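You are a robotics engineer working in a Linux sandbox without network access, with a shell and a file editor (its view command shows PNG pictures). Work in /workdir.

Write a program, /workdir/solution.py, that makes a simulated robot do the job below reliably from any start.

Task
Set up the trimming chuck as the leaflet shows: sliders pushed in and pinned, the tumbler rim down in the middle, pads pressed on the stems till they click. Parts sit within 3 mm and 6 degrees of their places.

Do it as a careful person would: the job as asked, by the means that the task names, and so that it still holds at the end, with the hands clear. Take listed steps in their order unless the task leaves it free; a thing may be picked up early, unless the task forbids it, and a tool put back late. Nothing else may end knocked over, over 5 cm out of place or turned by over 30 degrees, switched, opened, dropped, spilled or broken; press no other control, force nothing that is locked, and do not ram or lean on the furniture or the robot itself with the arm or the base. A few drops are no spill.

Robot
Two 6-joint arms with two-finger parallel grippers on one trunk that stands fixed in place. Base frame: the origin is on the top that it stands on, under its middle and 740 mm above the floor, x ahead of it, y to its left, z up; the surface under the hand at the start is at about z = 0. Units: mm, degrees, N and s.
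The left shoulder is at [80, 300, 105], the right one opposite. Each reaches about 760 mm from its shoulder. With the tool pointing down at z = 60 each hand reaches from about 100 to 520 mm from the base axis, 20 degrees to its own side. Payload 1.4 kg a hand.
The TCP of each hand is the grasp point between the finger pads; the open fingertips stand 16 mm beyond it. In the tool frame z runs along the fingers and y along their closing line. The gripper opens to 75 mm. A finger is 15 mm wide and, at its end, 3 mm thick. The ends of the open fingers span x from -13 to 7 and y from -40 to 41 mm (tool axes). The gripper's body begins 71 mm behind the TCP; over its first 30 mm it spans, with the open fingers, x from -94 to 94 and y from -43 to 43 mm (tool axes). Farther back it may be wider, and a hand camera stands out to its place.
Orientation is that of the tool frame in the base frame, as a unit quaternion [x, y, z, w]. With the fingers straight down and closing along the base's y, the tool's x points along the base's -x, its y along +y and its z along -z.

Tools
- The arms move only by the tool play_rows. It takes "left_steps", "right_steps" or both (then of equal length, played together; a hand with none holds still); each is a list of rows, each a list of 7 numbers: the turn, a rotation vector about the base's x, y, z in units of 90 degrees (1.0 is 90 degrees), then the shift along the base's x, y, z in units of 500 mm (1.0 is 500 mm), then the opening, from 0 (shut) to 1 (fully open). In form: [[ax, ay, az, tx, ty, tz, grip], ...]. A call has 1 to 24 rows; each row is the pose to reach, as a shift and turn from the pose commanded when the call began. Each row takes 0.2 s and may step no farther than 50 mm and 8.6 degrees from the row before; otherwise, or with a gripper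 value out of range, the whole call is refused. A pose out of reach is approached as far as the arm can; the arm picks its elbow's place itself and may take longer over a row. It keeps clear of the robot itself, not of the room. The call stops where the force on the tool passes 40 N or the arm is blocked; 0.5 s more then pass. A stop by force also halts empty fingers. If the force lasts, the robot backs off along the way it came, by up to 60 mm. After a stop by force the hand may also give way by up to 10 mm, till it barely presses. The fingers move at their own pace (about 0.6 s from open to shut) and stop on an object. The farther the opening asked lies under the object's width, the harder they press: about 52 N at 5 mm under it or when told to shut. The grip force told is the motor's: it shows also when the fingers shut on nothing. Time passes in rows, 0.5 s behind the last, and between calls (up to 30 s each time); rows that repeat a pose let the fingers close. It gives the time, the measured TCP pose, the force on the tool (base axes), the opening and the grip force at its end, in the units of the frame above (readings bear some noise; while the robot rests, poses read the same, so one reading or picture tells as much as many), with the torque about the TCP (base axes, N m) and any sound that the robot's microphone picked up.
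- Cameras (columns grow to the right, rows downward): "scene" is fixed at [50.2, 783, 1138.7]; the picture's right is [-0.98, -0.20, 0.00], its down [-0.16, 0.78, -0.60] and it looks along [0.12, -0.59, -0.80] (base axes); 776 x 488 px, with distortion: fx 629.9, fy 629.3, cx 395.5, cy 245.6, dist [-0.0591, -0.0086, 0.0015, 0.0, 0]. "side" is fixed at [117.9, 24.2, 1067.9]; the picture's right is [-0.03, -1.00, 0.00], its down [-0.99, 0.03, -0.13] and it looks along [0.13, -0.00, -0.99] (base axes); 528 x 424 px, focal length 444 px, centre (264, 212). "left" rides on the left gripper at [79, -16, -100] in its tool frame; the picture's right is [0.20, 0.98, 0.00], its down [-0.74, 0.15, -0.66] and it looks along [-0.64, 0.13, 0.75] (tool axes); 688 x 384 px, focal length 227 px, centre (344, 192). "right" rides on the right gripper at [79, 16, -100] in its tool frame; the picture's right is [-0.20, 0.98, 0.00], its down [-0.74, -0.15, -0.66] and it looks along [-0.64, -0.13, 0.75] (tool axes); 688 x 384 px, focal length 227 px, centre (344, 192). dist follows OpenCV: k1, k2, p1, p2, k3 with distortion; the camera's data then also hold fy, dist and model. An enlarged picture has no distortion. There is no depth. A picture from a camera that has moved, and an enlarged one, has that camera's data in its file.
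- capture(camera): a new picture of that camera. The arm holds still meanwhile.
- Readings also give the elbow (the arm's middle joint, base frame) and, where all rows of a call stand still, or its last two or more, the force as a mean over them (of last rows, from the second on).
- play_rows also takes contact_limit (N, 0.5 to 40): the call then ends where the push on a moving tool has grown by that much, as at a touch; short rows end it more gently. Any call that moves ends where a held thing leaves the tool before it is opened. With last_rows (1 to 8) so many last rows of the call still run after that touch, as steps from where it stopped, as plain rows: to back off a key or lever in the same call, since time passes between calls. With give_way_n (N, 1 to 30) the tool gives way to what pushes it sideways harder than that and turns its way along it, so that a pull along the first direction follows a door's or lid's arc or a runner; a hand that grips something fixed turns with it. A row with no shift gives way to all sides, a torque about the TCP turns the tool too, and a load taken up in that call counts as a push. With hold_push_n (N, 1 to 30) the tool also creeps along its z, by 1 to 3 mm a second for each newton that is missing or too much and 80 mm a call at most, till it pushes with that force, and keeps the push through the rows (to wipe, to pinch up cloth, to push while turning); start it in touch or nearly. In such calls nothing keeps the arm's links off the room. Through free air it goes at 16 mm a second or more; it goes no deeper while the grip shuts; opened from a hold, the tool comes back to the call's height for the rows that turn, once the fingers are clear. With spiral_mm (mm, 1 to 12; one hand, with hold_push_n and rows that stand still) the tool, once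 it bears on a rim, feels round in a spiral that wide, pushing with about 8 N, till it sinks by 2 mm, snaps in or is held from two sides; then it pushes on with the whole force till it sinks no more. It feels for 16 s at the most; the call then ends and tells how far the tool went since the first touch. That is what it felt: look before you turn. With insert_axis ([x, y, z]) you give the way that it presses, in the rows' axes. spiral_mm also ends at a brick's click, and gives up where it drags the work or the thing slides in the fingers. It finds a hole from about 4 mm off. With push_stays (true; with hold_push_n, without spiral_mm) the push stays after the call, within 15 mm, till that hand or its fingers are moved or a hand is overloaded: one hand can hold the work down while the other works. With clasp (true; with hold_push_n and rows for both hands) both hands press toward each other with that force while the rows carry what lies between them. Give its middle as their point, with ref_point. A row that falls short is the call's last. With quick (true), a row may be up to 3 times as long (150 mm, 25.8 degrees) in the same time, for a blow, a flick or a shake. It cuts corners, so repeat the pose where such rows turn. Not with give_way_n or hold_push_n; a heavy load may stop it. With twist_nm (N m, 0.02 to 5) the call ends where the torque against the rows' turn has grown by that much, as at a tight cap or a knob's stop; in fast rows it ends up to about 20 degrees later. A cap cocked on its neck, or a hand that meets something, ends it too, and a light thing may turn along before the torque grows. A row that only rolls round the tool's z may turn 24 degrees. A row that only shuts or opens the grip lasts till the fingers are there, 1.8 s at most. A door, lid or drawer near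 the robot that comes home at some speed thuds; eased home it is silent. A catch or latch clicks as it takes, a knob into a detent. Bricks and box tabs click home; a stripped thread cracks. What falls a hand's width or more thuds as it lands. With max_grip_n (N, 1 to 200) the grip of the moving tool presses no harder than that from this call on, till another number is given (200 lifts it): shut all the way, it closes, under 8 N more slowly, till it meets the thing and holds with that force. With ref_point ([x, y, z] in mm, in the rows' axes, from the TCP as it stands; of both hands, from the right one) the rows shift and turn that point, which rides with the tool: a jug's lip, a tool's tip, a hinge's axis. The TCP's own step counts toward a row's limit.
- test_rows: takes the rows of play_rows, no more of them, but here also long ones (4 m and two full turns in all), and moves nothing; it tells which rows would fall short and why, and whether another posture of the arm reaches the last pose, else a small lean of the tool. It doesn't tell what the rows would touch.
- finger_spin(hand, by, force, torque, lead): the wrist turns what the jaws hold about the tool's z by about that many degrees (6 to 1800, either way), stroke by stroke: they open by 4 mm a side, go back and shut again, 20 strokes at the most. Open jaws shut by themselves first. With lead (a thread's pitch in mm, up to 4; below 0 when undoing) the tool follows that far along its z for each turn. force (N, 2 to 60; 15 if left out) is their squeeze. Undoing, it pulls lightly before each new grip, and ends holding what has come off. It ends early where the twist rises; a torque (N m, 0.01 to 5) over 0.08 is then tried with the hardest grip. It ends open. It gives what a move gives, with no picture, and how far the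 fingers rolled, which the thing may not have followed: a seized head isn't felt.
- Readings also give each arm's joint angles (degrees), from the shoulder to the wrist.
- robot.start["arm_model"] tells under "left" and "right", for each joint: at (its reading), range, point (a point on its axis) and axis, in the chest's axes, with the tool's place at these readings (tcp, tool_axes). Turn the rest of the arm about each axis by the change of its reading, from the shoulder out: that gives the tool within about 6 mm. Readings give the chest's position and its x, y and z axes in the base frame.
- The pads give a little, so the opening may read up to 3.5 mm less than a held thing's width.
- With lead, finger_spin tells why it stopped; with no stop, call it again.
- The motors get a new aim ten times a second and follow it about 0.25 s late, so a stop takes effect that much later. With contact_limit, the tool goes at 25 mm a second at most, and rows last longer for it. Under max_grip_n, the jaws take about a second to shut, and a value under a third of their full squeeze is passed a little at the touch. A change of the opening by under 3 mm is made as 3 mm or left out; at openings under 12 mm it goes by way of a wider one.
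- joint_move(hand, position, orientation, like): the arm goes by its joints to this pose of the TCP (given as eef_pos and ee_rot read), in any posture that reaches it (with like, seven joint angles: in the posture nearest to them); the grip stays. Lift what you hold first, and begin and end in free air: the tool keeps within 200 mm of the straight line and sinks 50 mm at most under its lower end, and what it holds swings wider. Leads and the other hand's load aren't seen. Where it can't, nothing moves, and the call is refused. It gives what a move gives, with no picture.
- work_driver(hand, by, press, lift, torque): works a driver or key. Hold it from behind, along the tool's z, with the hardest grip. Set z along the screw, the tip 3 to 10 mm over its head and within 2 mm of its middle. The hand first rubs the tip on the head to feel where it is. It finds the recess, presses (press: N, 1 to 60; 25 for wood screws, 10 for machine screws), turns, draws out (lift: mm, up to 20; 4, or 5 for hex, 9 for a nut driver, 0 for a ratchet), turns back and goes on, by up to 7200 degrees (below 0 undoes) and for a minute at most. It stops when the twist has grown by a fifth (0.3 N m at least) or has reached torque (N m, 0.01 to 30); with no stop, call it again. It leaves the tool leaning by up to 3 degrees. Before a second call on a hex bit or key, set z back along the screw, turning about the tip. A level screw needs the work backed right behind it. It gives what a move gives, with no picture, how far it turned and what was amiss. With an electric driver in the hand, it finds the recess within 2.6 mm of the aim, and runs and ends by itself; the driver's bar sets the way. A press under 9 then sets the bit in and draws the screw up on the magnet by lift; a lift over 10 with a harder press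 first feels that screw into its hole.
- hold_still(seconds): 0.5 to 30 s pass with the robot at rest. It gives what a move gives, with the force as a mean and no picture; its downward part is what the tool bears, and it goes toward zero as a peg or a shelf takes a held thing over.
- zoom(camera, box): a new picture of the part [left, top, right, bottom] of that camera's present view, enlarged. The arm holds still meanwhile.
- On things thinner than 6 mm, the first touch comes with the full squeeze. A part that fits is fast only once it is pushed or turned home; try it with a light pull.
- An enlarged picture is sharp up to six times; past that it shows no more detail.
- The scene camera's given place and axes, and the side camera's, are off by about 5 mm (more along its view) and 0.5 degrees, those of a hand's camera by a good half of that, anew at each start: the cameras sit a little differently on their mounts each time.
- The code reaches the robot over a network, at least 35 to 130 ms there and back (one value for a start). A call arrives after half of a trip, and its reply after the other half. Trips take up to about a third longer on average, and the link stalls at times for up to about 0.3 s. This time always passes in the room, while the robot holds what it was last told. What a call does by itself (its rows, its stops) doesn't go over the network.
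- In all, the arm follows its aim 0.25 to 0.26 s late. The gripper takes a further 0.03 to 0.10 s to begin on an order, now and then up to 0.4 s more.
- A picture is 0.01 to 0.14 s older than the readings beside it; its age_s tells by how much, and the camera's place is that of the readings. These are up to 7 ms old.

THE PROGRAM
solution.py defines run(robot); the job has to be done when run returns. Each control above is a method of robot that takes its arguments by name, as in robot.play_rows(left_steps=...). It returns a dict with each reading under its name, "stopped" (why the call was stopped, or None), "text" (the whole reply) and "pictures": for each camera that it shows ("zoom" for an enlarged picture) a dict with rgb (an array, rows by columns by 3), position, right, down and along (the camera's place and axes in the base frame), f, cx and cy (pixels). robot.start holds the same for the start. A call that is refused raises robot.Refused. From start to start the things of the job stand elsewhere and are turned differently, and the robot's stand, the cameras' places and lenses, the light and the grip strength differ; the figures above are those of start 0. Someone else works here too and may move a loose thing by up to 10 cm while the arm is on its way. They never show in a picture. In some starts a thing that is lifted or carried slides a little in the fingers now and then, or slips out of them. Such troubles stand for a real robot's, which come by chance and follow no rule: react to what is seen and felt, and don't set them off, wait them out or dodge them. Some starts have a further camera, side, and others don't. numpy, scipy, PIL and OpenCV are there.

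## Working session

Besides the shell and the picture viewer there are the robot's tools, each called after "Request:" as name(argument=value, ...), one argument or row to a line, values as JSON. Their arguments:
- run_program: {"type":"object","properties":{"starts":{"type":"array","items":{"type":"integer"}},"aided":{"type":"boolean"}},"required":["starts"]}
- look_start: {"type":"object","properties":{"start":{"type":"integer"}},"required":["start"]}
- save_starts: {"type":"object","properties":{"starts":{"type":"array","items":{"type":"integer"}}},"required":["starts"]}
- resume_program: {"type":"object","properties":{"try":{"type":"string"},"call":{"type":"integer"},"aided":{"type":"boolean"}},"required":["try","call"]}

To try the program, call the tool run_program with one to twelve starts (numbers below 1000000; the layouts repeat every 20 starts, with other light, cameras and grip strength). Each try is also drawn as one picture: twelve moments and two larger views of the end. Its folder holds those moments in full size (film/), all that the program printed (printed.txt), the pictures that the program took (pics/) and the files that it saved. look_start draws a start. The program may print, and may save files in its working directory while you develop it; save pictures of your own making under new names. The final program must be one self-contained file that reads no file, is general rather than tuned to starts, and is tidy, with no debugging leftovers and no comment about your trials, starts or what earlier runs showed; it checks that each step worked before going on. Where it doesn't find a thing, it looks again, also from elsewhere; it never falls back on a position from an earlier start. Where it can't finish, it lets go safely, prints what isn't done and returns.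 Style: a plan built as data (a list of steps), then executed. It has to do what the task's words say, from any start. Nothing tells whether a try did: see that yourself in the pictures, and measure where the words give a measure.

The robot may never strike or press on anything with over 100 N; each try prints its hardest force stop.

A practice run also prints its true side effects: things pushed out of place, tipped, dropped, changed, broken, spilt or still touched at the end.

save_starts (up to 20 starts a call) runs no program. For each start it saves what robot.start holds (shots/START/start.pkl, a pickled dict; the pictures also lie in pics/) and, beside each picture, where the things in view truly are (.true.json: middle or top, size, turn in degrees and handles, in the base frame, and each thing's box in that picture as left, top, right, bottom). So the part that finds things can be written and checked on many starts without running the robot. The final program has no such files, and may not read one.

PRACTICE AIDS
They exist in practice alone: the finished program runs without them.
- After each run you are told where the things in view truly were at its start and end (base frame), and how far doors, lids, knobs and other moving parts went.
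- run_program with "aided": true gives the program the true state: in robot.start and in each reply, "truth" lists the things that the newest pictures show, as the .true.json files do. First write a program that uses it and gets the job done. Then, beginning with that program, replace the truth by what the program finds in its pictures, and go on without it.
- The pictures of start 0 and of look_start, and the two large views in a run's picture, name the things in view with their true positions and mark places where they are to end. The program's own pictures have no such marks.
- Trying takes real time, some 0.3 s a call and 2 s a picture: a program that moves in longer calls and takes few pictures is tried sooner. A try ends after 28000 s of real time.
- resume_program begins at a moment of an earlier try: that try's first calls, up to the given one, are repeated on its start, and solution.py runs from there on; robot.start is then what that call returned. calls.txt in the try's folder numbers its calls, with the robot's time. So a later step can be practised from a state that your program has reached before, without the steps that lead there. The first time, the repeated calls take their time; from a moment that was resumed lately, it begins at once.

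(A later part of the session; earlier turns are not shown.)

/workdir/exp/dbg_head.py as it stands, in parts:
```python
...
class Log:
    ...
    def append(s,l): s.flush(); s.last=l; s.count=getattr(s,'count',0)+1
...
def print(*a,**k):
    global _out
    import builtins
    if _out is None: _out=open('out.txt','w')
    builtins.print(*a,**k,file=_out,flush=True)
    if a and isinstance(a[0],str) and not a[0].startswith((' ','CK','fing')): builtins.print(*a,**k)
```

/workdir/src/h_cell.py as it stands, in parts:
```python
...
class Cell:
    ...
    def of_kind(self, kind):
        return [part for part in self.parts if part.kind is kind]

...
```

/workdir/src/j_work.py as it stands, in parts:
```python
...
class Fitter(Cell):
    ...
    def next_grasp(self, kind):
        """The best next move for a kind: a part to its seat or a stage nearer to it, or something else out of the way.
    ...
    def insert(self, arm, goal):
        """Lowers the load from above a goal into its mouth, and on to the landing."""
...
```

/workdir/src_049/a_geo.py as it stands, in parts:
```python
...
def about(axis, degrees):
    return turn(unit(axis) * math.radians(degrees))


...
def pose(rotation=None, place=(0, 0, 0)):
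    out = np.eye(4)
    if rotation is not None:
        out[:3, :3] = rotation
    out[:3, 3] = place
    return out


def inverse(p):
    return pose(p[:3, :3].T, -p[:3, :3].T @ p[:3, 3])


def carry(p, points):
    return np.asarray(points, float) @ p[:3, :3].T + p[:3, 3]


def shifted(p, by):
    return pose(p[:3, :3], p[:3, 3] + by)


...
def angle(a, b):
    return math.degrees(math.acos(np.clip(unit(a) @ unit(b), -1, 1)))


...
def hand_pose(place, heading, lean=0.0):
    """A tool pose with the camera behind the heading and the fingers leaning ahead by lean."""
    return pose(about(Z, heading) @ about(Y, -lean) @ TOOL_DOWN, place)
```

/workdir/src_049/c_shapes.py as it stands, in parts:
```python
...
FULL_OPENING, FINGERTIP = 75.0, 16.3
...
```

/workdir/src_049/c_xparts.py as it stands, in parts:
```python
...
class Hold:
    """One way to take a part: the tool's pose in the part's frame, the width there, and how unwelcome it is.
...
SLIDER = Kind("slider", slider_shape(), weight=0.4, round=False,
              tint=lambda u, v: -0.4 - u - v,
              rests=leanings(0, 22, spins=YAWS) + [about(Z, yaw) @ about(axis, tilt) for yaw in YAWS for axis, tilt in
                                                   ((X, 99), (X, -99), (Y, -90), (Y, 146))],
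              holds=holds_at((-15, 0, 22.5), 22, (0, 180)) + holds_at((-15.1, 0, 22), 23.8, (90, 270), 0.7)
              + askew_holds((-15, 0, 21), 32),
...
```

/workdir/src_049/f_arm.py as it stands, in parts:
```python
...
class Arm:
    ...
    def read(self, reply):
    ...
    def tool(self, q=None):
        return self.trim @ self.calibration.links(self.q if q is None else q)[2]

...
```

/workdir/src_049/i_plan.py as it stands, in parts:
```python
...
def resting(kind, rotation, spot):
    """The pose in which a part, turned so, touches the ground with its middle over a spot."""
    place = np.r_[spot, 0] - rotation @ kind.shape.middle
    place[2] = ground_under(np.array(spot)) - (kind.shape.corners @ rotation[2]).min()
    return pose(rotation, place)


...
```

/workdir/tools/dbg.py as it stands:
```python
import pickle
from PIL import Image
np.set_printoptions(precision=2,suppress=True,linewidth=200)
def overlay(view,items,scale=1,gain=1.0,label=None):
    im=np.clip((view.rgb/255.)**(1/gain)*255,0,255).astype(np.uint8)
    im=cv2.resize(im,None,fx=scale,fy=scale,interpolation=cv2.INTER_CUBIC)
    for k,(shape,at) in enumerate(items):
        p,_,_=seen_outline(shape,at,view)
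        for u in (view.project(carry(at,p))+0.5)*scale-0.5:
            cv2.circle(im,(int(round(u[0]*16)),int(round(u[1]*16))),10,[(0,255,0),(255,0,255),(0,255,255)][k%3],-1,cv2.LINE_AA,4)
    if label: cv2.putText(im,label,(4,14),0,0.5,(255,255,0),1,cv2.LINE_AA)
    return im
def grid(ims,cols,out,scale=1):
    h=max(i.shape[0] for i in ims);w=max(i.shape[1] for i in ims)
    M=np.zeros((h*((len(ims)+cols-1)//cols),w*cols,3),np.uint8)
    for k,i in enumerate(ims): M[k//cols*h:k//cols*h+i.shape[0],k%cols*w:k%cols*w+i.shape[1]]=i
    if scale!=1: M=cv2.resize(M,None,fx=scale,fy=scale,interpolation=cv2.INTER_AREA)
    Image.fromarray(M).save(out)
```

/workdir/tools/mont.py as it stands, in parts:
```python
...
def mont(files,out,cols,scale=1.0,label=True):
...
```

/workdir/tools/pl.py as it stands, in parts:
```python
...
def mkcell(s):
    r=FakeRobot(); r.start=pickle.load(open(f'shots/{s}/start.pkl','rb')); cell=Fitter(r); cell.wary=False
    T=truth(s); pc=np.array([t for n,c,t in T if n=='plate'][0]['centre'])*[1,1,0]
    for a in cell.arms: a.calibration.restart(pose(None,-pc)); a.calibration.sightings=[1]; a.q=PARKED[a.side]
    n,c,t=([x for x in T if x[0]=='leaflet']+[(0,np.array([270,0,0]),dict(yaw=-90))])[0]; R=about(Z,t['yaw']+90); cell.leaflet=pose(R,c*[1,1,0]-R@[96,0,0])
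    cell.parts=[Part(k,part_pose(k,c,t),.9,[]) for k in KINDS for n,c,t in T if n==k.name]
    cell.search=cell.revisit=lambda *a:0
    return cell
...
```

View /workdir/v/a.png

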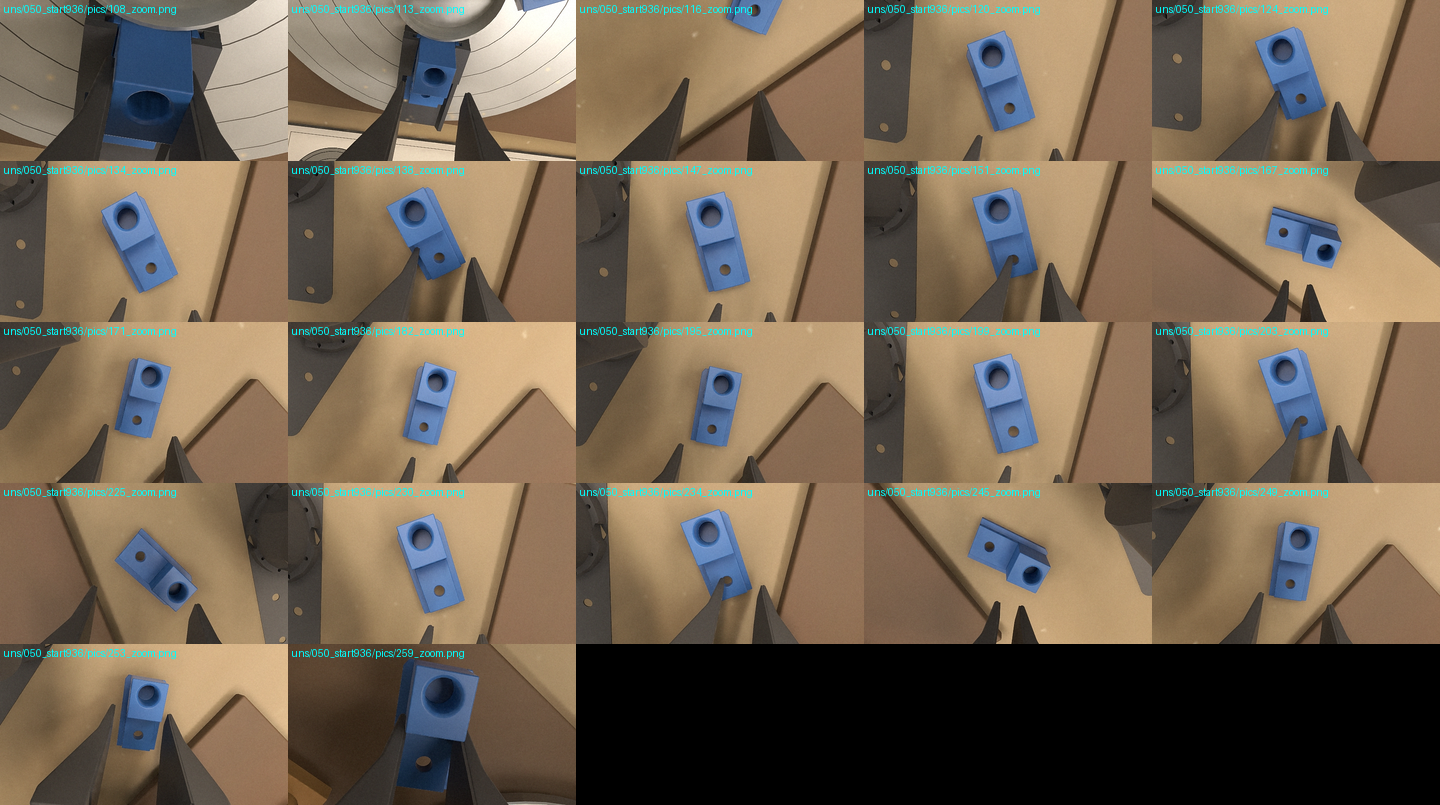

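View /workdir/v/b.png

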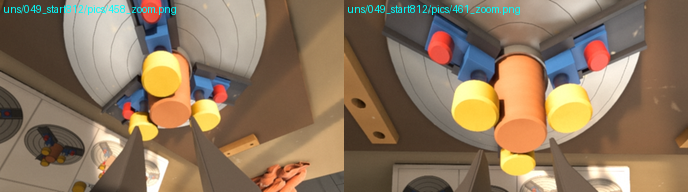

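```bash
cd /workdir && python3 - <<'EOF'
import glob,sys
sys.path.insert(0,'/workdir/tools')
from mont import mont
d='/workdir/runs/050_start936/pics/'
mont([d+f for f in ('124_zoom.png','130_left.png','138_zoom.png','151_zoom.png')],'/workdir/v/a.png',2,0.9)
EOF
cat src/c_xparts.py; cat tools/pl.py | head -60; cat build.sh
```

```text
# ---------------------------------------------------------------- the parts
# Each part's origin is the middle of its foot, with z up as it sits in the chuck.

def slider_shape():
    def flange(z):
        return np.array([(-27, -13, z), (-24, -15, z), (27, -15, z), (27, 15, z), (-24, 15, z), (-27, 13, z)], float)

    deck, tower = box((-3.2, 27), (-11, 11), (3.8, 7.8)), box((-27, -3.2), (-11, 11), (3.8, 28))
    edges = loop(flange(0)) + loop(flange(3.8))[:5] + list(zip(flange(0), flange(3.8))) + box_edges(tower)
    edges += [edge for edge in box_edges(deck) if edge[1][0] > 0]
    edges += loop(circle(3.8, 7.8, 12) + [PIN_HOLE, 0, 0])
    return Shape([np.vstack([flange(0), flange(3.8)]), deck, tower], edges, spacing=0.94)


def leanings(*tilts, spins=(0,)):
    """Rotations that tip a part by each tilt towards all sides."""
    return [about(Z, side) @ about(Y, tilt) @ about(Z, spin - side) for tilt in tilts for spin in spins
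            for side in (range(0, 360, 15 if tilt > 60 else 45) if tilt % 180 else (0,))]


class Hold:
    """One way to take a part: the tool's pose in the part's frame, the width there, and how unwelcome it is.

    In an askew hold the part may turn as the fingers close, so it serves only to put the part down elsewhere."""

    def __init__(self, tool, width, cost, askew=False):
        self.tool, self.width, self.cost, self.askew = tool, width, cost, askew


def holds_at(point, width, spins=(0,), cost=0.0):
    """Holds that pinch a part at a point, leaning by all angles about the closing line, deep or at the fingertips.

    A part so thin that the fingers would meet the ground may be taken by their very ends."""
    contacts = [((-1, 0, 7.5), 0), ((1, 0, 11.5), 1.5)]
    contacts += [((3, 0, 13.3), 4)] * (width < 20) + [((4, 0, 14.3), 5)] * (width < 15)
    return [Hold(hand_pose(point, spin, lean) @ pose(None, -np.array(contact)), width, cost + extra + (lean / 30) ** 2)
            for spin in spins for lean in (*range(-170, 181, 10), -135, -55, -45, 45, 55, 135)
            for contact, extra in contacts]


def askew_holds(point, width):
    """Holds that pinch a square post over its corners."""
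    return [Hold(hand_pose(point, spin, lean) @ pose(None, (-1, 0, -9.5)), width, 4 + (lean / 30) ** 2, askew=True)
            for spin in range(0, 360, 30) if spin % 90 for lean in range(-40, 41, 10)]


def holds_by_faces(point, width):
    """Holds that pinch a round part along its axis."""
    return [Hold(pose(about(X, side), point) @ pose(TOOL_DOWN, (-1, 0, 4)), width, 3.0) for side in (90, -90)]


class Kind:
    """What all parts of one sort share.

    tint: how surely a pixel has their colour, from the logarithms of red over green and green over blue.
    rests: the ways in which they may lie.  seats: their places in the chuck.  racked: their places in a rack.
    On the way to a seat they come down from rise, are guided over the last depth, and then slide inward.
    pushes: the forces to try till they are home.  taper: how much wider than at a hold the fingers may find them."""

    def __init__(self, name, shape, weight, tint, rests, holds, seats, rise, depth, pushes,
                 slide=0.0, clicks=False, painted=None, racked=(), round=True, squeeze=200, taper=0.0):
        self.name, self.shape, self.weight, self.taper = name, shape, weight, taper
        self.tint, self.rests, self.seats = tint, rests, seats
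        self.rise, self.depth, self.slide, self.pushes, self.clicks = rise, depth, slide, pushes, clicks
        self.painted, self.racked, self.round, self.squeeze = painted or shape, racked, round, squeeze
        self.holes = [(at, RACK_DEPTH) for at in racked] + [(at, depth) for at in seats if racked]
        self.spins = np.array([pose(about(Z, spin)) for spin in (YAWS if round else (0,))])
        self.skin = np.vstack([skin(block.corners[::1 if len(block.corners) < 20 else 2], 5) for block in shape.blocks])
        self.holds = [hold for hold in holds
                      if shape.gap(carry(hold.tool, np.vstack(on_both_fingers(FINGER_SKIN, hold.width)))).min() > -2.5]

    def way_out(self, seat):
        """The shift that frees a part from a seat."""
        return self.slide * self.seats[seat][:3, 0] if self.slide else self.depth * Z


def in_channels(radius, z):
    return [channel @ pose(None, (radius, 0, z)) for channel in CHANNELS]


STEM_HOLE, PIN_HOLE, SLIDER_HOME, RACK_DEPTH = -18.0, 15.0, 59.0, 14.0
PIN_HEAD = [(9, 15), (9, 31), (7, 33)]
STEM_SHANK, STEM_TIP = [(5, 0), (6, 1), (6, 48)], [(4, 48), (4, 59), (3, 60)]
PAD_PROFILE = [(14.85, 0), (16.85, 2), (16.85, 18), (14.85, 20)]
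YAWS = range(0, 360, 15)

SLIDER = Kind("slider", slider_shape(), weight=0.4, round=False,
              tint=lambda u, v: -0.4 - u - v,
              rests=leanings(0, 22, spins=YAWS) + [about(Z, yaw) @ about(axis, tilt) for yaw in YAWS for axis, tilt in
                                                   ((X, 99), (X, -99), (Y, -90), (Y, 146))],
              holds=holds_at((-15, 0, 22.5), 22, (0, 180)) + holds_at((-15.1, 0, 22), 23.8, (90, 270), 0.7)
              + askew_holds((-15, 0, 21), 32),
              seats=in_channels(SLIDER_HOME, CHANNEL_FLOOR), rise=20, depth=4.6, slide=33, pushes=(8, 8, 10, 12))
PIN = Kind("pin", turned_shape([[(2, 0), (3, 1), (3, 15)], PIN_HEAD], [(3, 1)] + PIN_HEAD),
           weight=0.3, painted=turned_shape([PIN_HEAD], []),
           tint=lambda u, v: np.minimum(u - 0.33, (0.55 * u - v) * 1.5),
           rests=leanings(0, 25, 70, 90, 120, 180),
           holds=holds_at((0, 0, 28.5), 18) + [hold for hold in holds_at((0, 0, 22), 18) if hold.tool[2, 2] > 0.5],
           racked=[pose(None, (x, 265, 12.8)) for x in (90, 35, -20)],
           seats=in_channels(SLIDER_HOME + PIN_HOLE, 28.8), rise=30, depth=15, pushes=(8, 13, 18))
STEM = Kind("stem", turned_shape([STEM_SHANK, STEM_TIP], STEM_SHANK[1:] + STEM_TIP),
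            weight=0.6, tint=None, rests=leanings(0, 90), holds=holds_at((0, 0, 39), 12),
            racked=[pose(None, (x, -175, 11.9)) for x in (90, 40, -10)],
            seats=in_channels(SLIDER_HOME + STEM_HOLE, 43.7), rise=36, depth=20, pushes=(8, 13, 18))
TUMBLER = Kind("tumbler", turned_shape([[(28, 0), (21.2, 83), (19.3, 85)]], [(28, 0), (21.2, 83), (19.3, 85)], 1.5),
               tint=lambda u, v: np.minimum(np.minimum(u - 0.34, v - 0.6 * u), 0.8 - v),
               weight=1.3, squeeze=18, taper=3.0, rests=leanings(0, 16, 95, 180),
               holds=holds_at((0, 0, 68), 45.5) + holds_at((0, 0, 54), 47.5, cost=0.5),
               seats=[pose(None, (0, 0, PLATE_TOP))], rise=86, depth=36, pushes=(3, 5))
PAD = Kind("pad", turned_shape([PAD_PROFILE], [(4.5, 0)] + PAD_PROFILE),
           weight=0.3, tint=lambda u, v: (v - 1.2 * u - 0.45) / 2,
           rests=leanings(0, 20, 40, 90, 140, 180), holds=holds_at((0, 0, 12.5), 33) + holds_by_faces((0, 0, 10), 20),
           seats=in_channels(SLIDER_HOME + STEM_HOLE, 91.7), rise=30, depth=12, pushes=(14, 20, 26, 32), clicks=True)
KINDS = [SLIDER, PIN, STEM, TUMBLER, PAD]


class Part:
    """One part: where it lies and the views that tell so, or which arm holds it and how."""

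    def __init__(self, kind, at, merit, views):
        self.kind, self.at, self.merit, self.views = kind, at, merit, views
        self.holder, self.in_hand, self.width, self.askew = None, None, None, False
        self.seat, self.clicked, self.slipped, self.facing = None, False, False, 0.0

    def place(self):
        return self.holder.tool() @ self.in_hand if self.holder else self.at

    def middle(self):
        return carry(self.place(), self.kind.shape.middle)

    def corners(self):
        return carry(self.place(), self.kind.shape.corners)

    def doubt(self):
        return 0.0 if self.seat is not None else 1.5 if self.merit > 0.72 else 5.0

    def middle_in_hand(self):
        return carry(self.in_hand, self.kind.shape.middle)

    def skin_in_hand(self):
        return carry(self.in_hand, self.kind.skin)
exec(open('tools/col.py').read().split("if __name__")[0])
class FakeRobot: n=0
def part_pose(kind,c,t,lean_dir=None):
    R=about(Z,t["yaw"])
    if t['tilt']:
        if abs(t['tilt'])>60: R=about(Z,t["yaw"]+float(os.environ.get("SG",90)))@about(Y,t["tilt"])
        else:
            d=unit([c[0]*(abs(c[0])>125),c[1]*(abs(c[1])>290),0]) if abs(c[0])>125 or abs(c[1])>290 else X
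            R=about(np.cross(Z,d),t['tilt'])@R
    return pose(R,c-R@kind.shape.middle)
def mkcell(s):
    r=FakeRobot(); r.start=pickle.load(open(f'shots/{s}/start.pkl','rb')); cell=Fitter(r); cell.wary=False
    T=truth(s); pc=np.array([t for n,c,t in T if n=='plate'][0]['centre'])*[1,1,0]
    for a in cell.arms: a.calibration.restart(pose(None,-pc)); a.calibration.sightings=[1]; a.q=PARKED[a.side]
    n,c,t=([x for x in T if x[0]=='leaflet']+[(0,np.array([270,0,0]),dict(yaw=-90))])[0]; R=about(Z,t['yaw']+90); cell.leaflet=pose(R,c*[1,1,0]-R@[96,0,0])
    cell.parts=[Part(k,part_pose(k,c,t),.9,[]) for k in KINDS for n,c,t in T if n==k.name]
    cell.search=cell.revisit=lambda *a:0
    return cell
def playout(cell,kinds=None):
    out=[]
    for k in kinds or KINDS:
        for i in range(10):
            if not cell.free_seats(k): break
            try: g=cell.next_grasp(k)
            except Setback as e:
                out.append('FAIL(%s)'%e); cell.parts=[p for p in cell.parts if p.kind is not k]+[Part(k,a,.9,[]) for a in k.seats]
                for j,p in enumerate(cell.of_kind(k)): p.seat=j
                break
            p=g.part; j=g.goal.seat
            out.append('%s%s%s:%.0f/%.0f'%(p.kind.name[:2],j if j is not None else '[%.0f,%.0f T%.0f]'%(*g.goal.at[:2,3],angle(g.goal.at[:3,2],Z)),g.arm.side[0].upper(),g.cost,angle(g.hold.tool[:3,2],-Z)*np.sign(g.hold.tool[2,0])*-1))
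            p.at=g.goal.settled; p.seat=j; out[-1]+='~'*g.hold.askew
    return ' '.join(out)
if __name__=='__main__':
  print([(k.name,len(k.holds)) for k in KINDS])
  for s in [int(a) for a in sys.argv[1:]]:
    cell=mkcell(s); t0=time.time(); o=playout(cell)
    print(s,'%.0fs'%(time.time()-t0),o,flush=True)
#!/bin/bash
# build.sh EXP  -> dev solution with debug lines
cd /workdir; (cat src/a_geo.py; cat exp/dbg_head.py; cat $(ls src/*.py | grep -v a_geo); [ -n "$1" ] && cat exp/$1.py) > solution.py; python -c "import ast;ast.parse(open('solution.py').read())"
```

View /workdir/v/a.png

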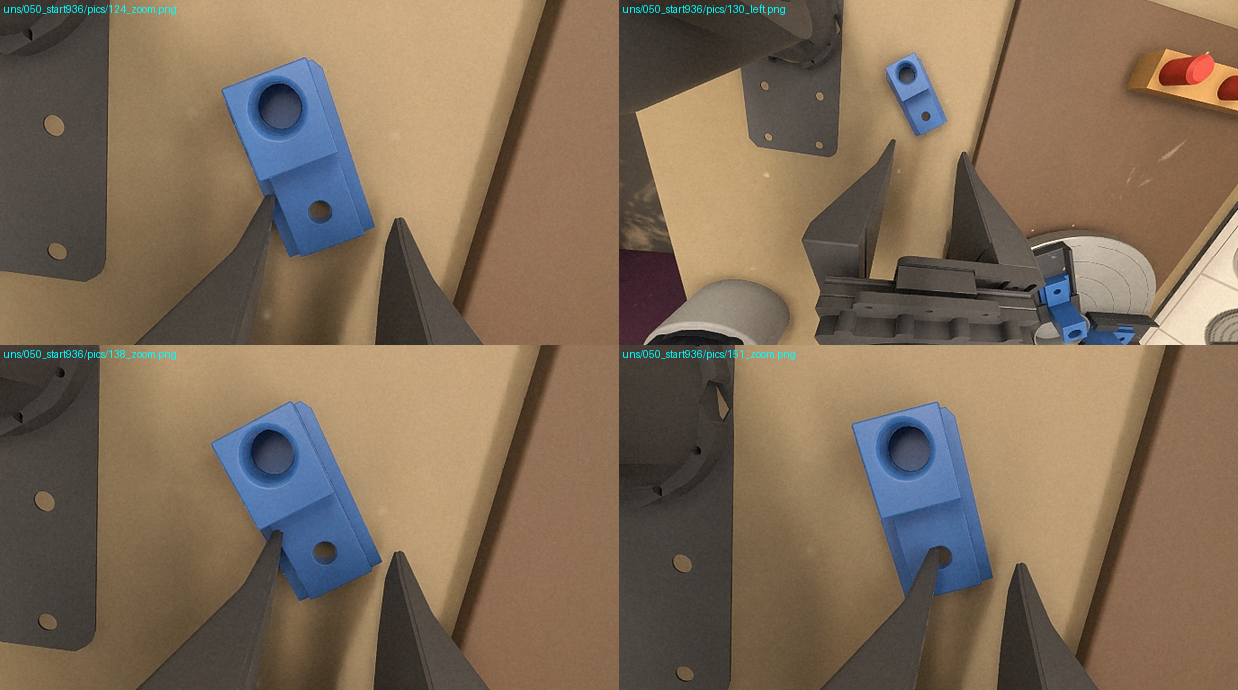

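```bash
cd /workdir && cat tools/col.py | head -20; nproc; grep -n "middle" src/b_fit.py | head -5; grep -n "FINGERTIP\b" -r src | head; sed -n 1,111p src/g_room.py
```

```text
exec(open('tools/env.py').read())
def truth(s):
    T={}
    for f in glob.glob(f'shots/{s%20}/pics/*.true.json'):
        for t in json.load(open(f))['things']: T[(t['name'],tuple(t['centre']))]=t
    pc=np.array([t for t in T.values() if t['name']=='chuck plate'][0]['centre'])*[1,1,0]
    return [(t['name'].split()[-1],np.array(t['centre'])-pc,t) for t in T.values()]
if __name__=='__main__':
  V=[]
  for s in range(20):
    st=pickle.load(open(f'shots/{s}/start.pkl','rb'))
    for side in('left','right'):
        v=View(st['pictures'][side]); v.screens=[(hand_shape(75),rd(st,side),3)]; F=find_fixture(v)
        if F.support>.62 and F.count>300 and abs(F.at[0,0]-1)<.1:
            v.camera=inverse(F.at)@v.camera; v.screens=[(hand_shape(75),inverse(F.at)@rd(st,side),5)]; v.layers={}; V.append((s,v))
  for s in (20,23): V+=[(s,l['views'][0]) for l in load(f'009_start{s}') if l['views'][0].fixed]
  print([s for s,v in V])
  pickle.dump([(s,vars(v)|dict(screens=[(75,v.screens[0][1])])) for s,v in V],open('v/views0.pkl','wb'))
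2
12:        self.middle = (self.corners.min(0) + self.corners.max(0)) / 2
13:        self.radius = np.linalg.norm(self.corners - self.middle, axis=1).max()
22:        share = np.clip(((self.middle - points) * rays).sum(1) / (rays * rays).sum(1), 0, 1)
23:        near = np.linalg.norm(points + rays * share[:, None] - self.middle, axis=1) < self.radius + 2 * abs(grown)
82:        self.middle = (self.corners.min(0) + self.corners.max(0)) / 2
src/c_shapes.py:96:FULL_OPENING, FINGERTIP = 75.0, 16.3
src/c_shapes.py:97:FINGER_SECTIONS = [(FINGERTIP, -4.4, 0, 2.7), (-11, -29, 0.8, 7.6), (-40, -58, 2.4, 20), (-54, -95, 3, 28), (-70, -95, 3, 30)]
src/c_shapes.py:115:    outline = [(7, 22.97, -48), (7, 7.63, -11.1), (7, 2.72, FINGERTIP), (7, 0, FINGERTIP), (-4.4, 0, FINGERTIP),
src/c_shapes.py:132:    return points, np.interp(points[:, 2], [-70, -11, FINGERTIP], [7, 2.5, 1])
src/i_plan.py:100:        held = local[(local[:, 2] < FINGERTIP) & (local[:, 0] < 7) & (local[:, 0] > local[:, 2] - 20)]


# ---------------------------------------------------------------- keeping clear

def body_rods(side):
    """The robot's pole, feet and other arm as rods, each with the distance that its controls keep a hand away."""
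    rods = [((3, 0, 0), (3, 0, 60), 48), ((-9, 0, 110), (-120, 0, 500), 26), ((-50, 0, 280), (-120, 0, 500), 50)]
    for name, foot in ARM_FOOT.items():
        shoulder, elbow, knuckle = links(name, PARKED[name])[0][1:4]
        rods += [(foot * [1, 1, 0], foot, 53), (foot - (0, 72, 110), foot - (0, -72, 110), 67)]
        rods += [(shoulder, elbow, 70), (elbow, knuckle, 85)] * (name != side)
    return rods


BODY_RODS = {side: body_rods(side) for side in ARM_FOOT}
FINGER_BALLS = np.array([(-6, 13, 13, 3), (1, 4, -18, 17), (-42, 6, -47, 25)])
PALM_BALLS = np.array([(-65, 24, -63, 39), (-15, 29, -57, 35), (-44, 0, -130, 31), (80, 8, -111, 14), (-38, 0, -166, 31)])


def body_room(side, q, opening):
    """How much nearer to the robot itself its controls let an arm at these readings come."""
    (_, shoulder, elbow, knuckle, *_), _, tool = links(side, q)
    balls = np.vstack([FINGER_BALLS + [0, opening / 2, 0, 0], PALM_BALLS])
    balls = np.vstack([balls, balls * [1, -1, 1, 1]])
    starts, ends, radii = map(np.array, zip((shoulder, elbow, 51), *BODY_RODS[side]))
    spans, offsets = ends - starts, np.vstack([carry(tool, balls[:, :3]), knuckle, (elbow + knuckle) / 2])[:, None] - starts
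    along = np.clip((offsets * spans).sum(2) / (spans ** 2).sum(1), 0, 1)
    return (np.linalg.norm(offsets - along[..., None] * spans, axis=2) - radii - np.r_[balls[:, 3], 58, 25][:, None]).min()


class Obstacles:
    """Placed shapes that an arm has to keep clear of."""

    def __init__(self, placed):
        self.planes, middles, halves = [], [], []
        for shape, at, grown in placed:
            for block in shape.blocks:
                normals = block.planes[:, :3] @ at[:3, :3].T
                self.planes.append((normals, block.planes[:, 3] - normals @ at[:3, 3] - grown))
                corners = carry(at, block.corners)
                middles.append((corners.max(0) + corners.min(0)) / 2)
                halves.append((corners.max(0) - corners.min(0)) / 2 + grown)
        self.middles, self.halves = np.array(middles), np.array(halves)

    def room(self, points, needs, enough=12.0):
        """The least room that any point has beyond what it needs, counted up to enough."""
        reach = needs.max() + enough
        low, high = points.min(0), points.max(0)
        near = (abs(self.middles - (low + high) / 2) < self.halves + (high - low) / 2 + reach).all(1)
        for k in np.flatnonzero(near):
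            normals, offsets = self.planes[k]
            gaps = np.maximum((abs(points - self.middles[k]) - self.halves[k]).max(1), -50) - needs
            close = gaps < enough
            if close.any():
                to_faces = (points[close] @ normals.T + offsets).max(1) - needs[close]
                enough = min(enough, np.maximum(to_faces, gaps[close]).min())
        return enough

    def hand_room(self, arm, q, opening, load=None, enough=12.0):
        """The room round an arm at these readings, and round what it carries (points in the tool frame)."""
        (_, _, elbow, knuckle, wrist, _), axes, tool = arm.calibration.links(q)
        points, needs = hand_skin(arm.side, round(opening))
        points = carry(tool, points)
        for group in (points[:, 2] < 60, points[:, 2] >= 60):
            if group.any():
                enough = self.room(points[group], needs[group], enough)
        if carry(inverse(arm.calibration.base), tool[:3, 3])[0] < 320:
            enough = min(enough, body_room(arm.side, q, opening) - arm.caution)
        limbs = np.vstack([np.linspace(elbow, knuckle, 7), wrist, wrist + 45 * axes[4]])
        enough = self.room(limbs, np.full(len(limbs), 48.0), enough)
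        if load is not None:
            enough = self.room(carry(tool, load), np.ones(len(load)), enough)
        return enough


LIFTS = np.radians([(0, *lift, 0, 0) for lift in ((-7, 0, 3), (-14, 0, 6), (0, -12, 8), (-18, 12, 4), (-24, 0, 8),
                                                  (0, -25, 16), (-30, 18, 4), (-38, 8, 8))])
DODGES = np.random.default_rng(0).normal((0, -0.1, -0.25, 0, 0, 0), (0.15, 0.25, 0.25, 0.3, 0.3, 0.4), (200, 6))
SWEEP = np.array([450, 450, 350, 250, 200, 130])


def route(arm, goal, obstacles, overhead):
    """Joint angles that lead an arm, with what it holds, to the goal through free air; None where none are found.

    It rises, crosses and comes down. A long crossing clears the overhead obstacles as well if it can.
    Where no plain lift serves, it tries ways out in all directions."""
    opening, load = max(arm.grip, arm.width()), arm.load and arm.load.skin_in_hand()
    low, high = (JOINT_RANGE[arm.side] + [0.05, -0.05]).T
    low[1] = math.radians(-45)
    start, end = tuple(arm.q), tuple(goal)
    tight = {q: min(obstacles.hand_room(arm, np.array(q), opening, load) - 1, 10) for q in (start, end)}

    @functools.lru_cache(None)
    def clear(first, last, things):
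        a, b = np.array(first), np.array(last)
        count = int(abs(b - a) @ SWEEP / 18) + 1
        coarse_first = sorted(range(1, count + 1), key=lambda k: -(k & -k))
        return all(things.hand_room(arm, a + k / count * (b - a), opening, load)
                   >= min(10, tight.get(first, 10) + k, tight.get(last, 10) + count - k) for k in coarse_first)

    def ways_out(q, lifts):
        vias = [tuple(np.clip(q + lift, low, high)) for lift in lifts] + [(q[0], *PARKED[arm.side][1:])]
        return [q] + [via for via in vias if clear(q, via, obstacles)][:25]

    far = apart(arm.tool(), arm.tool(goal))[0] > 90
    for lifts, crossing in [(LIFTS, overhead)] * bool(far) + [(LIFTS, obstacles), (DODGES, obstacles)]:
        ups, downs = ways_out(start, lifts), ways_out(end, lifts)
        for i, k in sorted(itertools.product(range(len(ups)), range(len(downs))), key=lambda pair: max(pair) + sum(pair)):
            if clear(ups[i], downs[k], crossing):
                return [np.array(q) for q in [ups[i]] * bool(i) + [downs[k]] * bool(k)] + [goal]
    return None
```

```bash
cd /workdir && cat tools/env.py | head; cat > tools/zone.py <<'EOF'
# zone.py SEED N : a slider lying near the left foot; which hold does the planner pick?
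import sys
SEED,N=int(sys.argv[1]),int(sys.argv[2]); sys.argv=sys.argv[:1]
exec(open('tools/pl.py').read().split("if __name__=='__main__':\n  print([(k.name")[0])
def wedge(part,hold):
    local=carry(inverse(hold.tool),part.kind.skin)
    def w(g):
        h=local[(local[:,2]<FINGERTIP+g)&(local[:,0]<7+g)&(local[:,0]>local[:,2]-20-g)]
        return np.ptp(h[:,1]) if len(h) else 0
    return w(0),w(-3)
rng=np.random.default_rng(SEED)
for i in range(N):
    cell=mkcell(16); pc=np.array([355,50,0])
    S=cell.of_kind(SLIDER)
    for j in (0,1): S[j].at=SLIDER.seats[j]; S[j].seat=j
    x,y,yaw=rng.uniform(150,195),rng.uniform(235,345),rng.uniform(-180,180)
    if i==0 and SEED==0: x,y,yaw=175,275,-75
    S[2].at=resting(SLIDER,about(Z,yaw),(np.array([x,y,0])-pc)[:2])
    t0=time.time()
    try:
        g=cell.next_grasp(SLIDER); h=g.hold
        typ='reg' if not h.askew else 'askew' if any(h is k for k in SLIDER.holds) else 'rough'
        print('%.0f %.0f yaw %.0f'%(x,y,yaw),typ,g.arm.side,'cost %.1f w %.1f'%(g.cost,h.width),'wedge %.1f %.1f'%wedge(S[2],h),'tip',carry(h.tool,[1,0,FINGERTIP]).round(),'y',h.tool[:3,1].round(2),'%.0fs'%(time.time()-t0),flush=True)
    except Setback as e: print('%.0f %.0f yaw %.0f'%(x,y,yaw),'FAIL','%.0fs'%(time.time()-t0),flush=True)
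EOF
(timeout 500 python3 tools/zone.py 0 20 > v/z0.txt 2>&1 & timeout 500 python3 tools/zone.py 1 20 > v/z1.txt 2>&1; wait); cat v/z0.txt v/z1.txt
```

```text
import glob,time,json,sys,os
LOG=[]
for f in sorted(glob.glob('/workdir/src/*.py')): exec(compile(open(f).read(),f,'exec'))
exec(open('/workdir/tools/dbg.py').read())
def rd(r,s): return pose(Rotation.from_quat(r[s+'_ee_rot']).as_matrix(),r[s+'_eef_pos'])
def mkview(d):
    v=View.__new__(View); v.rgb=cv2.imdecode(d['jpg'],1); v.f,v.cx,v.cy,v.camera=d['f'],d['cx'],d['cy'],d['camera']
    v.height,v.width=v.rgb.shape[:2]; v.screens=[]; v.valid=True; v.layers={}; v.cast=d.get('cast',np.zeros(2)); return v
def load(run,a=0,b=1e9):
    f=open(glob.glob(f'/workdir/runs/{run}*/log.pkl')[0],'rb'); lg=[]
175 275 yaw -75 reg left cost 5.8 w 22.0 wedge 22.0 22.0 tip [-21.   0.  16.] y [0. 1. 0.] 5s
151 324 yaw 149 reg left cost 5.5 w 23.8 wedge 23.8 23.8 tip [-15.   5.  14.] y [ 1. -0.  0.] 5s
177 315 yaw 16 askew left cost 8.9 w 32.0 wedge 31.6 30.0 tip [-16.   2.  15.] y [0.87 0.5  0.  ] 5s
192 325 yaw -179 reg left cost 3.5 w 22.0 wedge 22.0 22.0 tip [-12.  -0.  14.] y [-0. -1.  0.] 0s
189 239 yaw 83 reg left cost 2.9 w 22.0 wedge 22.0 22.0 tip [-13.  -0.  14.] y [-0. -1.  0.] 0s
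158 330 yaw 15 rough left cost 6.5 w 22.3 wedge 22.3 0.0 tip [19.  3.  9.] y [0.5  0.87 0.  ] 25s
163 281 yaw -170 reg left cost 8.4 w 22.0 wedge 22.0 22.0 tip [-13.  -0.  18.] y [-0. -1.  0.] 0s
156 309 yaw 53 rough left cost 6.7 w 8.2 wedge 8.2 0.0 tip [ 4. -5.  9.] y [-0.12  0.99  0.  ] 25s
178 277 yaw 179 reg left cost 3.6 w 22.0 wedge 22.0 22.0 tip [-10.  -0.  15.] y [-0. -1.  0.] 0s
194 310 yaw 54 reg left cost 2.6 w 22.0 wedge 22.0 22.0 tip [-17.   0.  14.] y [0. 1. 0.] 0s
181 278 yaw -131 reg left cost 2.9 w 22.0 wedge 22.0 22.0 tip [-13.  -0.  14.] y [-0. -1.  0.] 0s
182 293 yaw -68 reg left cost 4.9 w 22.0 wedge 22.0 22.0 tip [-20.   0.  15.] y [0. 1. 0.] 5s
172 333 yaw 156 reg left cost 3.1 w 22.0 wedge 22.0 22.0 tip [-12.  -0.  14.] y [-0. -1.  0.] 0s
166 298 yaw -64 askew left cost 10.3 w 32.0 wedge 31.6 30.0 tip [-13.  -3.  15.] y [-0.87 -0.5   0.  ] 5s
177 272 yaw -39 reg left cost 6.0 w 23.8 wedge 23.8 23.8 tip [-15.  -5.  14.] y [-1.  0.  0.] 5s
190 260 yaw 44 reg left cost 2.8 w 22.0 wedge 22.0 22.0 tip [-17.   0.  14.] y [0. 1. 0.] 0s
154 327 yaw 103 askew left cost 9.6 w 32.0 wedge 31.0 27.6 tip [-13.   1.  15.] y [ 0.5  -0.87  0.  ] 5s
161 331 yaw -159 reg left cost 7.0 w 22.0 wedge 22.0 22.0 tip [-13.  -0.  18.] y [-0. -1.  0.] 0s
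165 252 yaw -18 askew left cost 11.4 w 32.0 wedge 31.6 30.0 tip [-17.  -3.  15.] y [-0.87  0.5   0.  ] 5s
186 260 yaw -161 reg left cost 3.2 w 22.0 wedge 22.0 22.0 tip [-13.  -0.  14.] y [-0. -1.  0.] 0s
173 340 yaw -128 reg left cost 3.6 w 22.0 wedge 22.0 22.0 tip [-12.  -0.  14.] y [-0. -1.  0.] 0s
193 269 yaw -28 reg left cost 5.3 w 23.8 wedge 23.8 23.8 tip [-15.  -5.  14.] y [-1.  0.  0.] 5s
187 280 yaw 18 reg left cost 4.8 w 23.8 wedge 23.8 23.8 tip [-15.   3.  14.] y [ 1. -0.  0.] 5s
151 318 yaw 14 rough left cost 8.8 w 9.0 wedge 9.0 0.0 tip [22.  9.  9.] y [0.48 0.88 0.  ] 26s
165 322 yaw -71 reg left cost 8.7 w 23.8 wedge 23.8 23.8 tip [-15.  -2.  18.] y [-1.  0.  0.] 6s
170 250 yaw -35 askew left cost 8.1 w 32.0 wedge 31.6 30.0 tip [-16.  -1.  14.] y [-0.87  0.5   0.  ] 5s
159 264 yaw 90 reg left cost 6.0 w 22.0 wedge 22.0 22.0 tip [-10.  -0.  15.] y [-0. -1.  0.] 0s
163 288 yaw 173 reg left cost 5.7 w 22.0 wedge 22.0 22.0 tip [-9. -0. 16.] y [-0. -1.  0.] 5s
193 315 yaw 15 reg left cost 5.6 w 22.0 wedge 22.0 22.0 tip [-21.   0.  16.] y [0. 1. 0.] 5s
162 253 yaw 169 reg left cost 4.1 w 22.0 wedge 22.0 22.0 tip [-10.  -0.  15.] y [-0. -1.  0.] 0s
173 248 yaw 44 reg right cost 10.0 w 23.8 wedge 23.8 23.8 tip [-15.   3.  18.] y [-1.  0.  0.] 0s
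185 302 yaw 150 reg left cost 3.4 w 22.0 wedge 22.0 22.0 tip [-12.  -0.  14.] y [-0. -1.  0.] 0s
152 293 yaw -15 rough left cost 7.0 w 22.3 wedge 22.3 0.0 tip [19.  3.  9.] y [0.51 0.86 0.  ] 26s
153 306 yaw 127 reg left cost 5.1 w 22.0 wedge 22.0 22.0 tip [-10.  -0.  15.] y [-0. -1.  0.] 0s
177 264 yaw 122 reg left cost 3.1 w 22.0 wedge 22.0 22.0 tip [-13.  -0.  14.] y [-0. -1.  0.] 0s
173 291 yaw 91 reg left cost 8.1 w 22.0 wedge 22.0 22.0 tip [-13.  -0.  18.] y [-0. -1.  0.] 0s
157 325 yaw 66 rough left cost 7.5 w 15.6 wedge 15.6 0.0 tip [19. -6.  9.] y [-0.41  0.91  0.  ] 25s
185 256 yaw 109 reg left cost 3.2 w 22.0 wedge 22.0 22.0 tip [-13.  -0.  14.] y [-0. -1.  0.] 0s
159 244 yaw 128 reg left cost 3.9 w 22.0 wedge 22.0 22.0 tip [-10.  -0.  15.] y [-0. -1.  0.] 0s
189 331 yaw -10 reg left cost 4.7 w 23.8 wedge 23.8 23.8 tip [-15.  -3.  14.] y [-1.  0.  0.] 5s
```

```bash
cd /workdir && sed -n 92,132p src/c_shapes.py; grep -n "def skin" -A12 src/*.py | head -30; grep -n "def hand_pose" -A5 src/*.py
```

```text
# ---------------------------------------------------------------- the hand, in its tool frame

FULL_OPENING, FINGERTIP = 75.0, 16.3
FINGER_SECTIONS = [(FINGERTIP, -4.4, 0, 2.7), (-11, -29, 0.8, 7.6), (-40, -58, 2.4, 20), (-54, -95, 3, 28), (-70, -95, 3, 30)]
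FINGER = [np.vstack([box((back, 7), (inner, outer), (z,)) for z, back, inner, outer in pair])
          for pair in zip(FINGER_SECTIONS, FINGER_SECTIONS[1:])]
PALM = [box((-95, 8), (-48, 48), (-108, -70)), np.vstack([circle(32, z, 8) - [44, 0, 0] for z in (-108, -150)])]


def on_both_fingers(points, opening):
    points = np.asarray(points, float) + [0, opening / 2, 0]
    return [points, points * [1, -1, 1]]


@functools.lru_cache(None)
def hand_shape(opening):
    return Shape([block for section in FINGER for block in on_both_fingers(section, opening)] + PALM)


def open_fingers():
    """The outline that a hand's camera sees of its fully open fingers."""
    outline = [(7, 22.97, -48), (7, 7.63, -11.1), (7, 2.72, FINGERTIP), (7, 0, FINGERTIP), (-4.4, 0, FINGERTIP),
               (-19, 0.11, 0), (-39.4, 1.62, -22), (-57.9, 3.0, -40)]
    edges = [edge for finger in on_both_fingers(outline, FULL_OPENING) for edge in zip(finger, finger[1:])]
    return Shape([box((-1, 1), (-1, 1), (200, 201))], edges, spacing=0.75)


OPEN_FINGERS = open_fingers()
FINGER_SKIN = np.vstack([skin(section, 3.5 if k == 0 else 8) for k, section in enumerate(FINGER)])
PALM_SKIN = np.vstack([skin(block, 12) for block in PALM])
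CAMERA_SKIN = np.vstack([skin(box((66, 99), (-31, 0), (-124, -90)), 12), np.linspace((-15, 0, -135), (70, -16, -115), 8)])


@functools.lru_cache(None)
def hand_skin(side, opening):
    """Points all over a hand, and the room that each needs round it."""
    camera = CAMERA_SKIN * [1, 1 if side == "left" else -1, 1]
    points = np.vstack(on_both_fingers(FINGER_SKIN, opening) + [PALM_SKIN, camera])
    return points, np.interp(points[:, 2], [-70, -11, FINGERTIP], [7, 2.5, 1])
src/b_fit.py:52:def skin(corners, spacing):
src/b_fit.py-53-    """Points all over the convex solid with these corners."""
src/b_fit.py-54-    points = []
src/b_fit.py-55-    for face in corners[ConvexHull(corners).simplices]:
src/b_fit.py-56-        count = int(np.linalg.norm(face - np.roll(face, 1, 0), axis=1).max() / spacing) + 1
src/b_fit.py-57-        points += [np.array([i, j, count - i - j]) @ face / count for i in range(count + 1) for j in range(count + 1 - i)]
src/b_fit.py-58-    points = np.vstack([corners, points])
src/b_fit.py-59-    first = np.unique(np.floor(points / spacing), axis=0, return_index=True)[1]
src/b_fit.py-60-    return points[np.union1d(first, np.arange(len(corners)))]
src/b_fit.py-61-
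src/b_fit.py-62-
src/b_fit.py-63-class Shape:
src/b_fit.py-64-    """Convex blocks with the edges, drawn lines and round walls that a camera sees of them."""
--
src/c_xparts.py:142:    def skin_in_hand(self):
src/c_xparts.py-143-        return carry(self.in_hand, self.kind.skin)
src/a_geo.py:140:def hand_pose(place, heading, lean=0.0):
src/a_geo.py-141-    """A tool pose with the camera behind the heading and the fingers leaning ahead by lean."""
src/a_geo.py-142-    return pose(about(Z, heading) @ about(Y, -lean) @ TOOL_DOWN, place)
```

```bash
cd /workdir && cat > exp/rough2.py <<'EOF'
def rough_holds(part):
    """Holds from all sides that fit a part as it lies, whether or not it is any use so; the more they enclose, the better."""
    kind, holds = part.kind, []
    points = carry(part.at, kind.skin)
    reach = (kind.shape.corners - kind.shape.middle).max(0) * (Z if kind.round else X)
    for share, heading, lean, across, deeper in itertools.product((0, -0.5, 0.5), range(0, 360, 15), (0, 20, -20, 35),
                                                                  (2, -2, 5.5), (0, 7.5)):
        tool = hand_pose(carry(part.at, kind.shape.middle + share * reach), heading, lean) @ pose(None, (-across, 0, deeper - 12.5))
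        local = carry(inverse(tool), points)
        inset = np.min([FINGERTIP - local[:, 2], 7 - local[:, 0], local[:, 0] - local[:, 2] + 20], 0)
        held, firm = local[inset > 0], local[inset > 2.5]
        if len(held) and local[:, 2].min() > -55:
            left, right = (held[held[:, 1] * s > (held[:, 1] * s).max() - 0.7].mean(0) for s in (1, -1))
            width, skew = left[1] - right[1], angle(left - right, Y)
            if 4 < width < FULL_OPENING - 12 and skew < 40:
                tool = inverse(part.at) @ shifted(tool, tool[:3, 1] * (left + right)[1] / 2)
                enclosed = np.ptp(firm[:, 1]) / width if len(firm) else 0
                cost = skew / 6 + abs(across - 2) / 2 + 2 * abs(share) + abs(lean) / 20 + 12 * (1 - enclosed)
                holds.append(Hold(tool, width, cost, askew=True))
    return holds
EOF
sed -e "s/^rng=np.random.default_rng(SEED)/if os.environ.get('NEW'): exec(open('exp\/rough2.py').read())\nrng=np.random.default_rng(SEED)/" -e "s/rng.uniform(150,195),rng.uniform(235,345),rng.uniform(-180,180)/rng.uniform(140,162),rng.uniform(255,335),rng.uniform(-80,80)/" -e "/i==0 and SEED==0/d" tools/zone.py > tools/zone2.py
(timeout 560 python3 tools/zone2.py 3 12 > v/z0.txt 2>&1 & NEW=1 timeout 560 python3 tools/zone2.py 3 12 > v/z1.txt 2>&1; wait); cat v/z0.txt; echo; cat v/z1.txt
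```

```text
142 274 yaw 48 FAIL 25s
153 263 yaw -11 rough left cost 7.0 w 15.7 wedge 15.7 0.0 tip [20. -6.  9.] y [-0.43  0.9   0.  ] 26s
151 268 yaw 38 rough left cost 6.8 w 8.3 wedge 8.3 0.0 tip [16.  6.  9.] y [-0.13  0.99  0.  ] 26s
143 286 yaw 3 FAIL 26s
149 302 yaw 38 rough left cost 7.8 w 15.6 wedge 15.6 0.0 tip [19. -6.  9.] y [-0.37  0.93  0.  ] 26s
161 278 yaw 24 rough left cost 6.9 w 8.2 wedge 8.2 0.0 tip [ 3. -5.  9.] y [-0.11  0.99  0.  ] 26s
155 278 yaw -80 rough left cost 7.3 w 5.5 wedge 5.5 0.0 tip [16.  5.  9.] y [-0.08  1.    0.  ] 24s
161 279 yaw -30 rough left cost 6.8 w 22.3 wedge 22.3 0.0 tip [19.  3.  9.] y [0.5  0.86 0.  ] 24s
160 302 yaw -5 rough left cost 6.9 w 6.7 wedge 6.7 0.0 tip [18. -2.  9.] y [-0.57  0.82  0.  ] 25s
157 257 yaw 33 reg left cost 7.8 w 22.0 wedge 22.0 22.0 tip [-17.   0.  18.] y [0. 1. 0.] 5s
148 262 yaw 26 rough left cost 6.4 w 8.2 wedge 8.2 0.0 tip [ 3. -4.  9.] y [-0.08  1.    0.  ] 24s
160 272 yaw 21 rough left cost 7.3 w 19.8 wedge 19.8 0.0 tip [16.  1.  9.] y [-0.16  0.99  0.  ] 23s

142 274 yaw 48 FAIL 26s
153 263 yaw -11 rough left cost 7.2 w 36.8 wedge 36.9 26.9 tip [15. -1.  3.] y [-0.65  0.76  0.  ] 27s
151 268 yaw 38 rough left cost 14.7 w 23.0 wedge 23.5 17.3 tip [ 7. -1.  4.] y [-0.13  0.99  0.  ] 27s
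143 286 yaw 3 FAIL 27s
149 302 yaw 38 rough left cost 17.6 w 30.1 wedge 30.1 25.2 tip [11. -1.  3.] y [-0.37  0.93  0.  ] 28s
161 278 yaw 24 rough left cost 11.7 w 31.1 wedge 31.1 23.6 tip [19. -1.  3.] y [-0.36  0.93  0.  ] 26s
155 278 yaw -80 rough left cost 15.3 w 7.1 wedge 7.1 3.0 tip [-3.  8. 10.] y [-0.34  0.94  0.  ] 26s
161 279 yaw -30 rough left cost 7.7 w 32.0 wedge 32.0 26.1 tip [16.  3.  3.] y [0.5  0.86 0.  ] 26s
160 302 yaw -5 rough left cost 7.0 w 36.8 wedge 36.9 26.9 tip [15.  1.  3.] y [0.65 0.76 0.  ] 26s
157 257 yaw 33 reg left cost 7.8 w 22.0 wedge 22.0 22.0 tip [-17.   0.  18.] y [0. 1. 0.] 5s
148 262 yaw 26 rough left cost 13.1 w 22.1 wedge 22.6 17.0 tip [ 7. -0.  4.] y [-0.08  1.    0.  ] 26s
160 272 yaw 21 rough left cost 11.2 w 32.6 wedge 32.6 21.2 tip [16. -2.  3.] y [-0.41  0.91  0.  ] 22s
```

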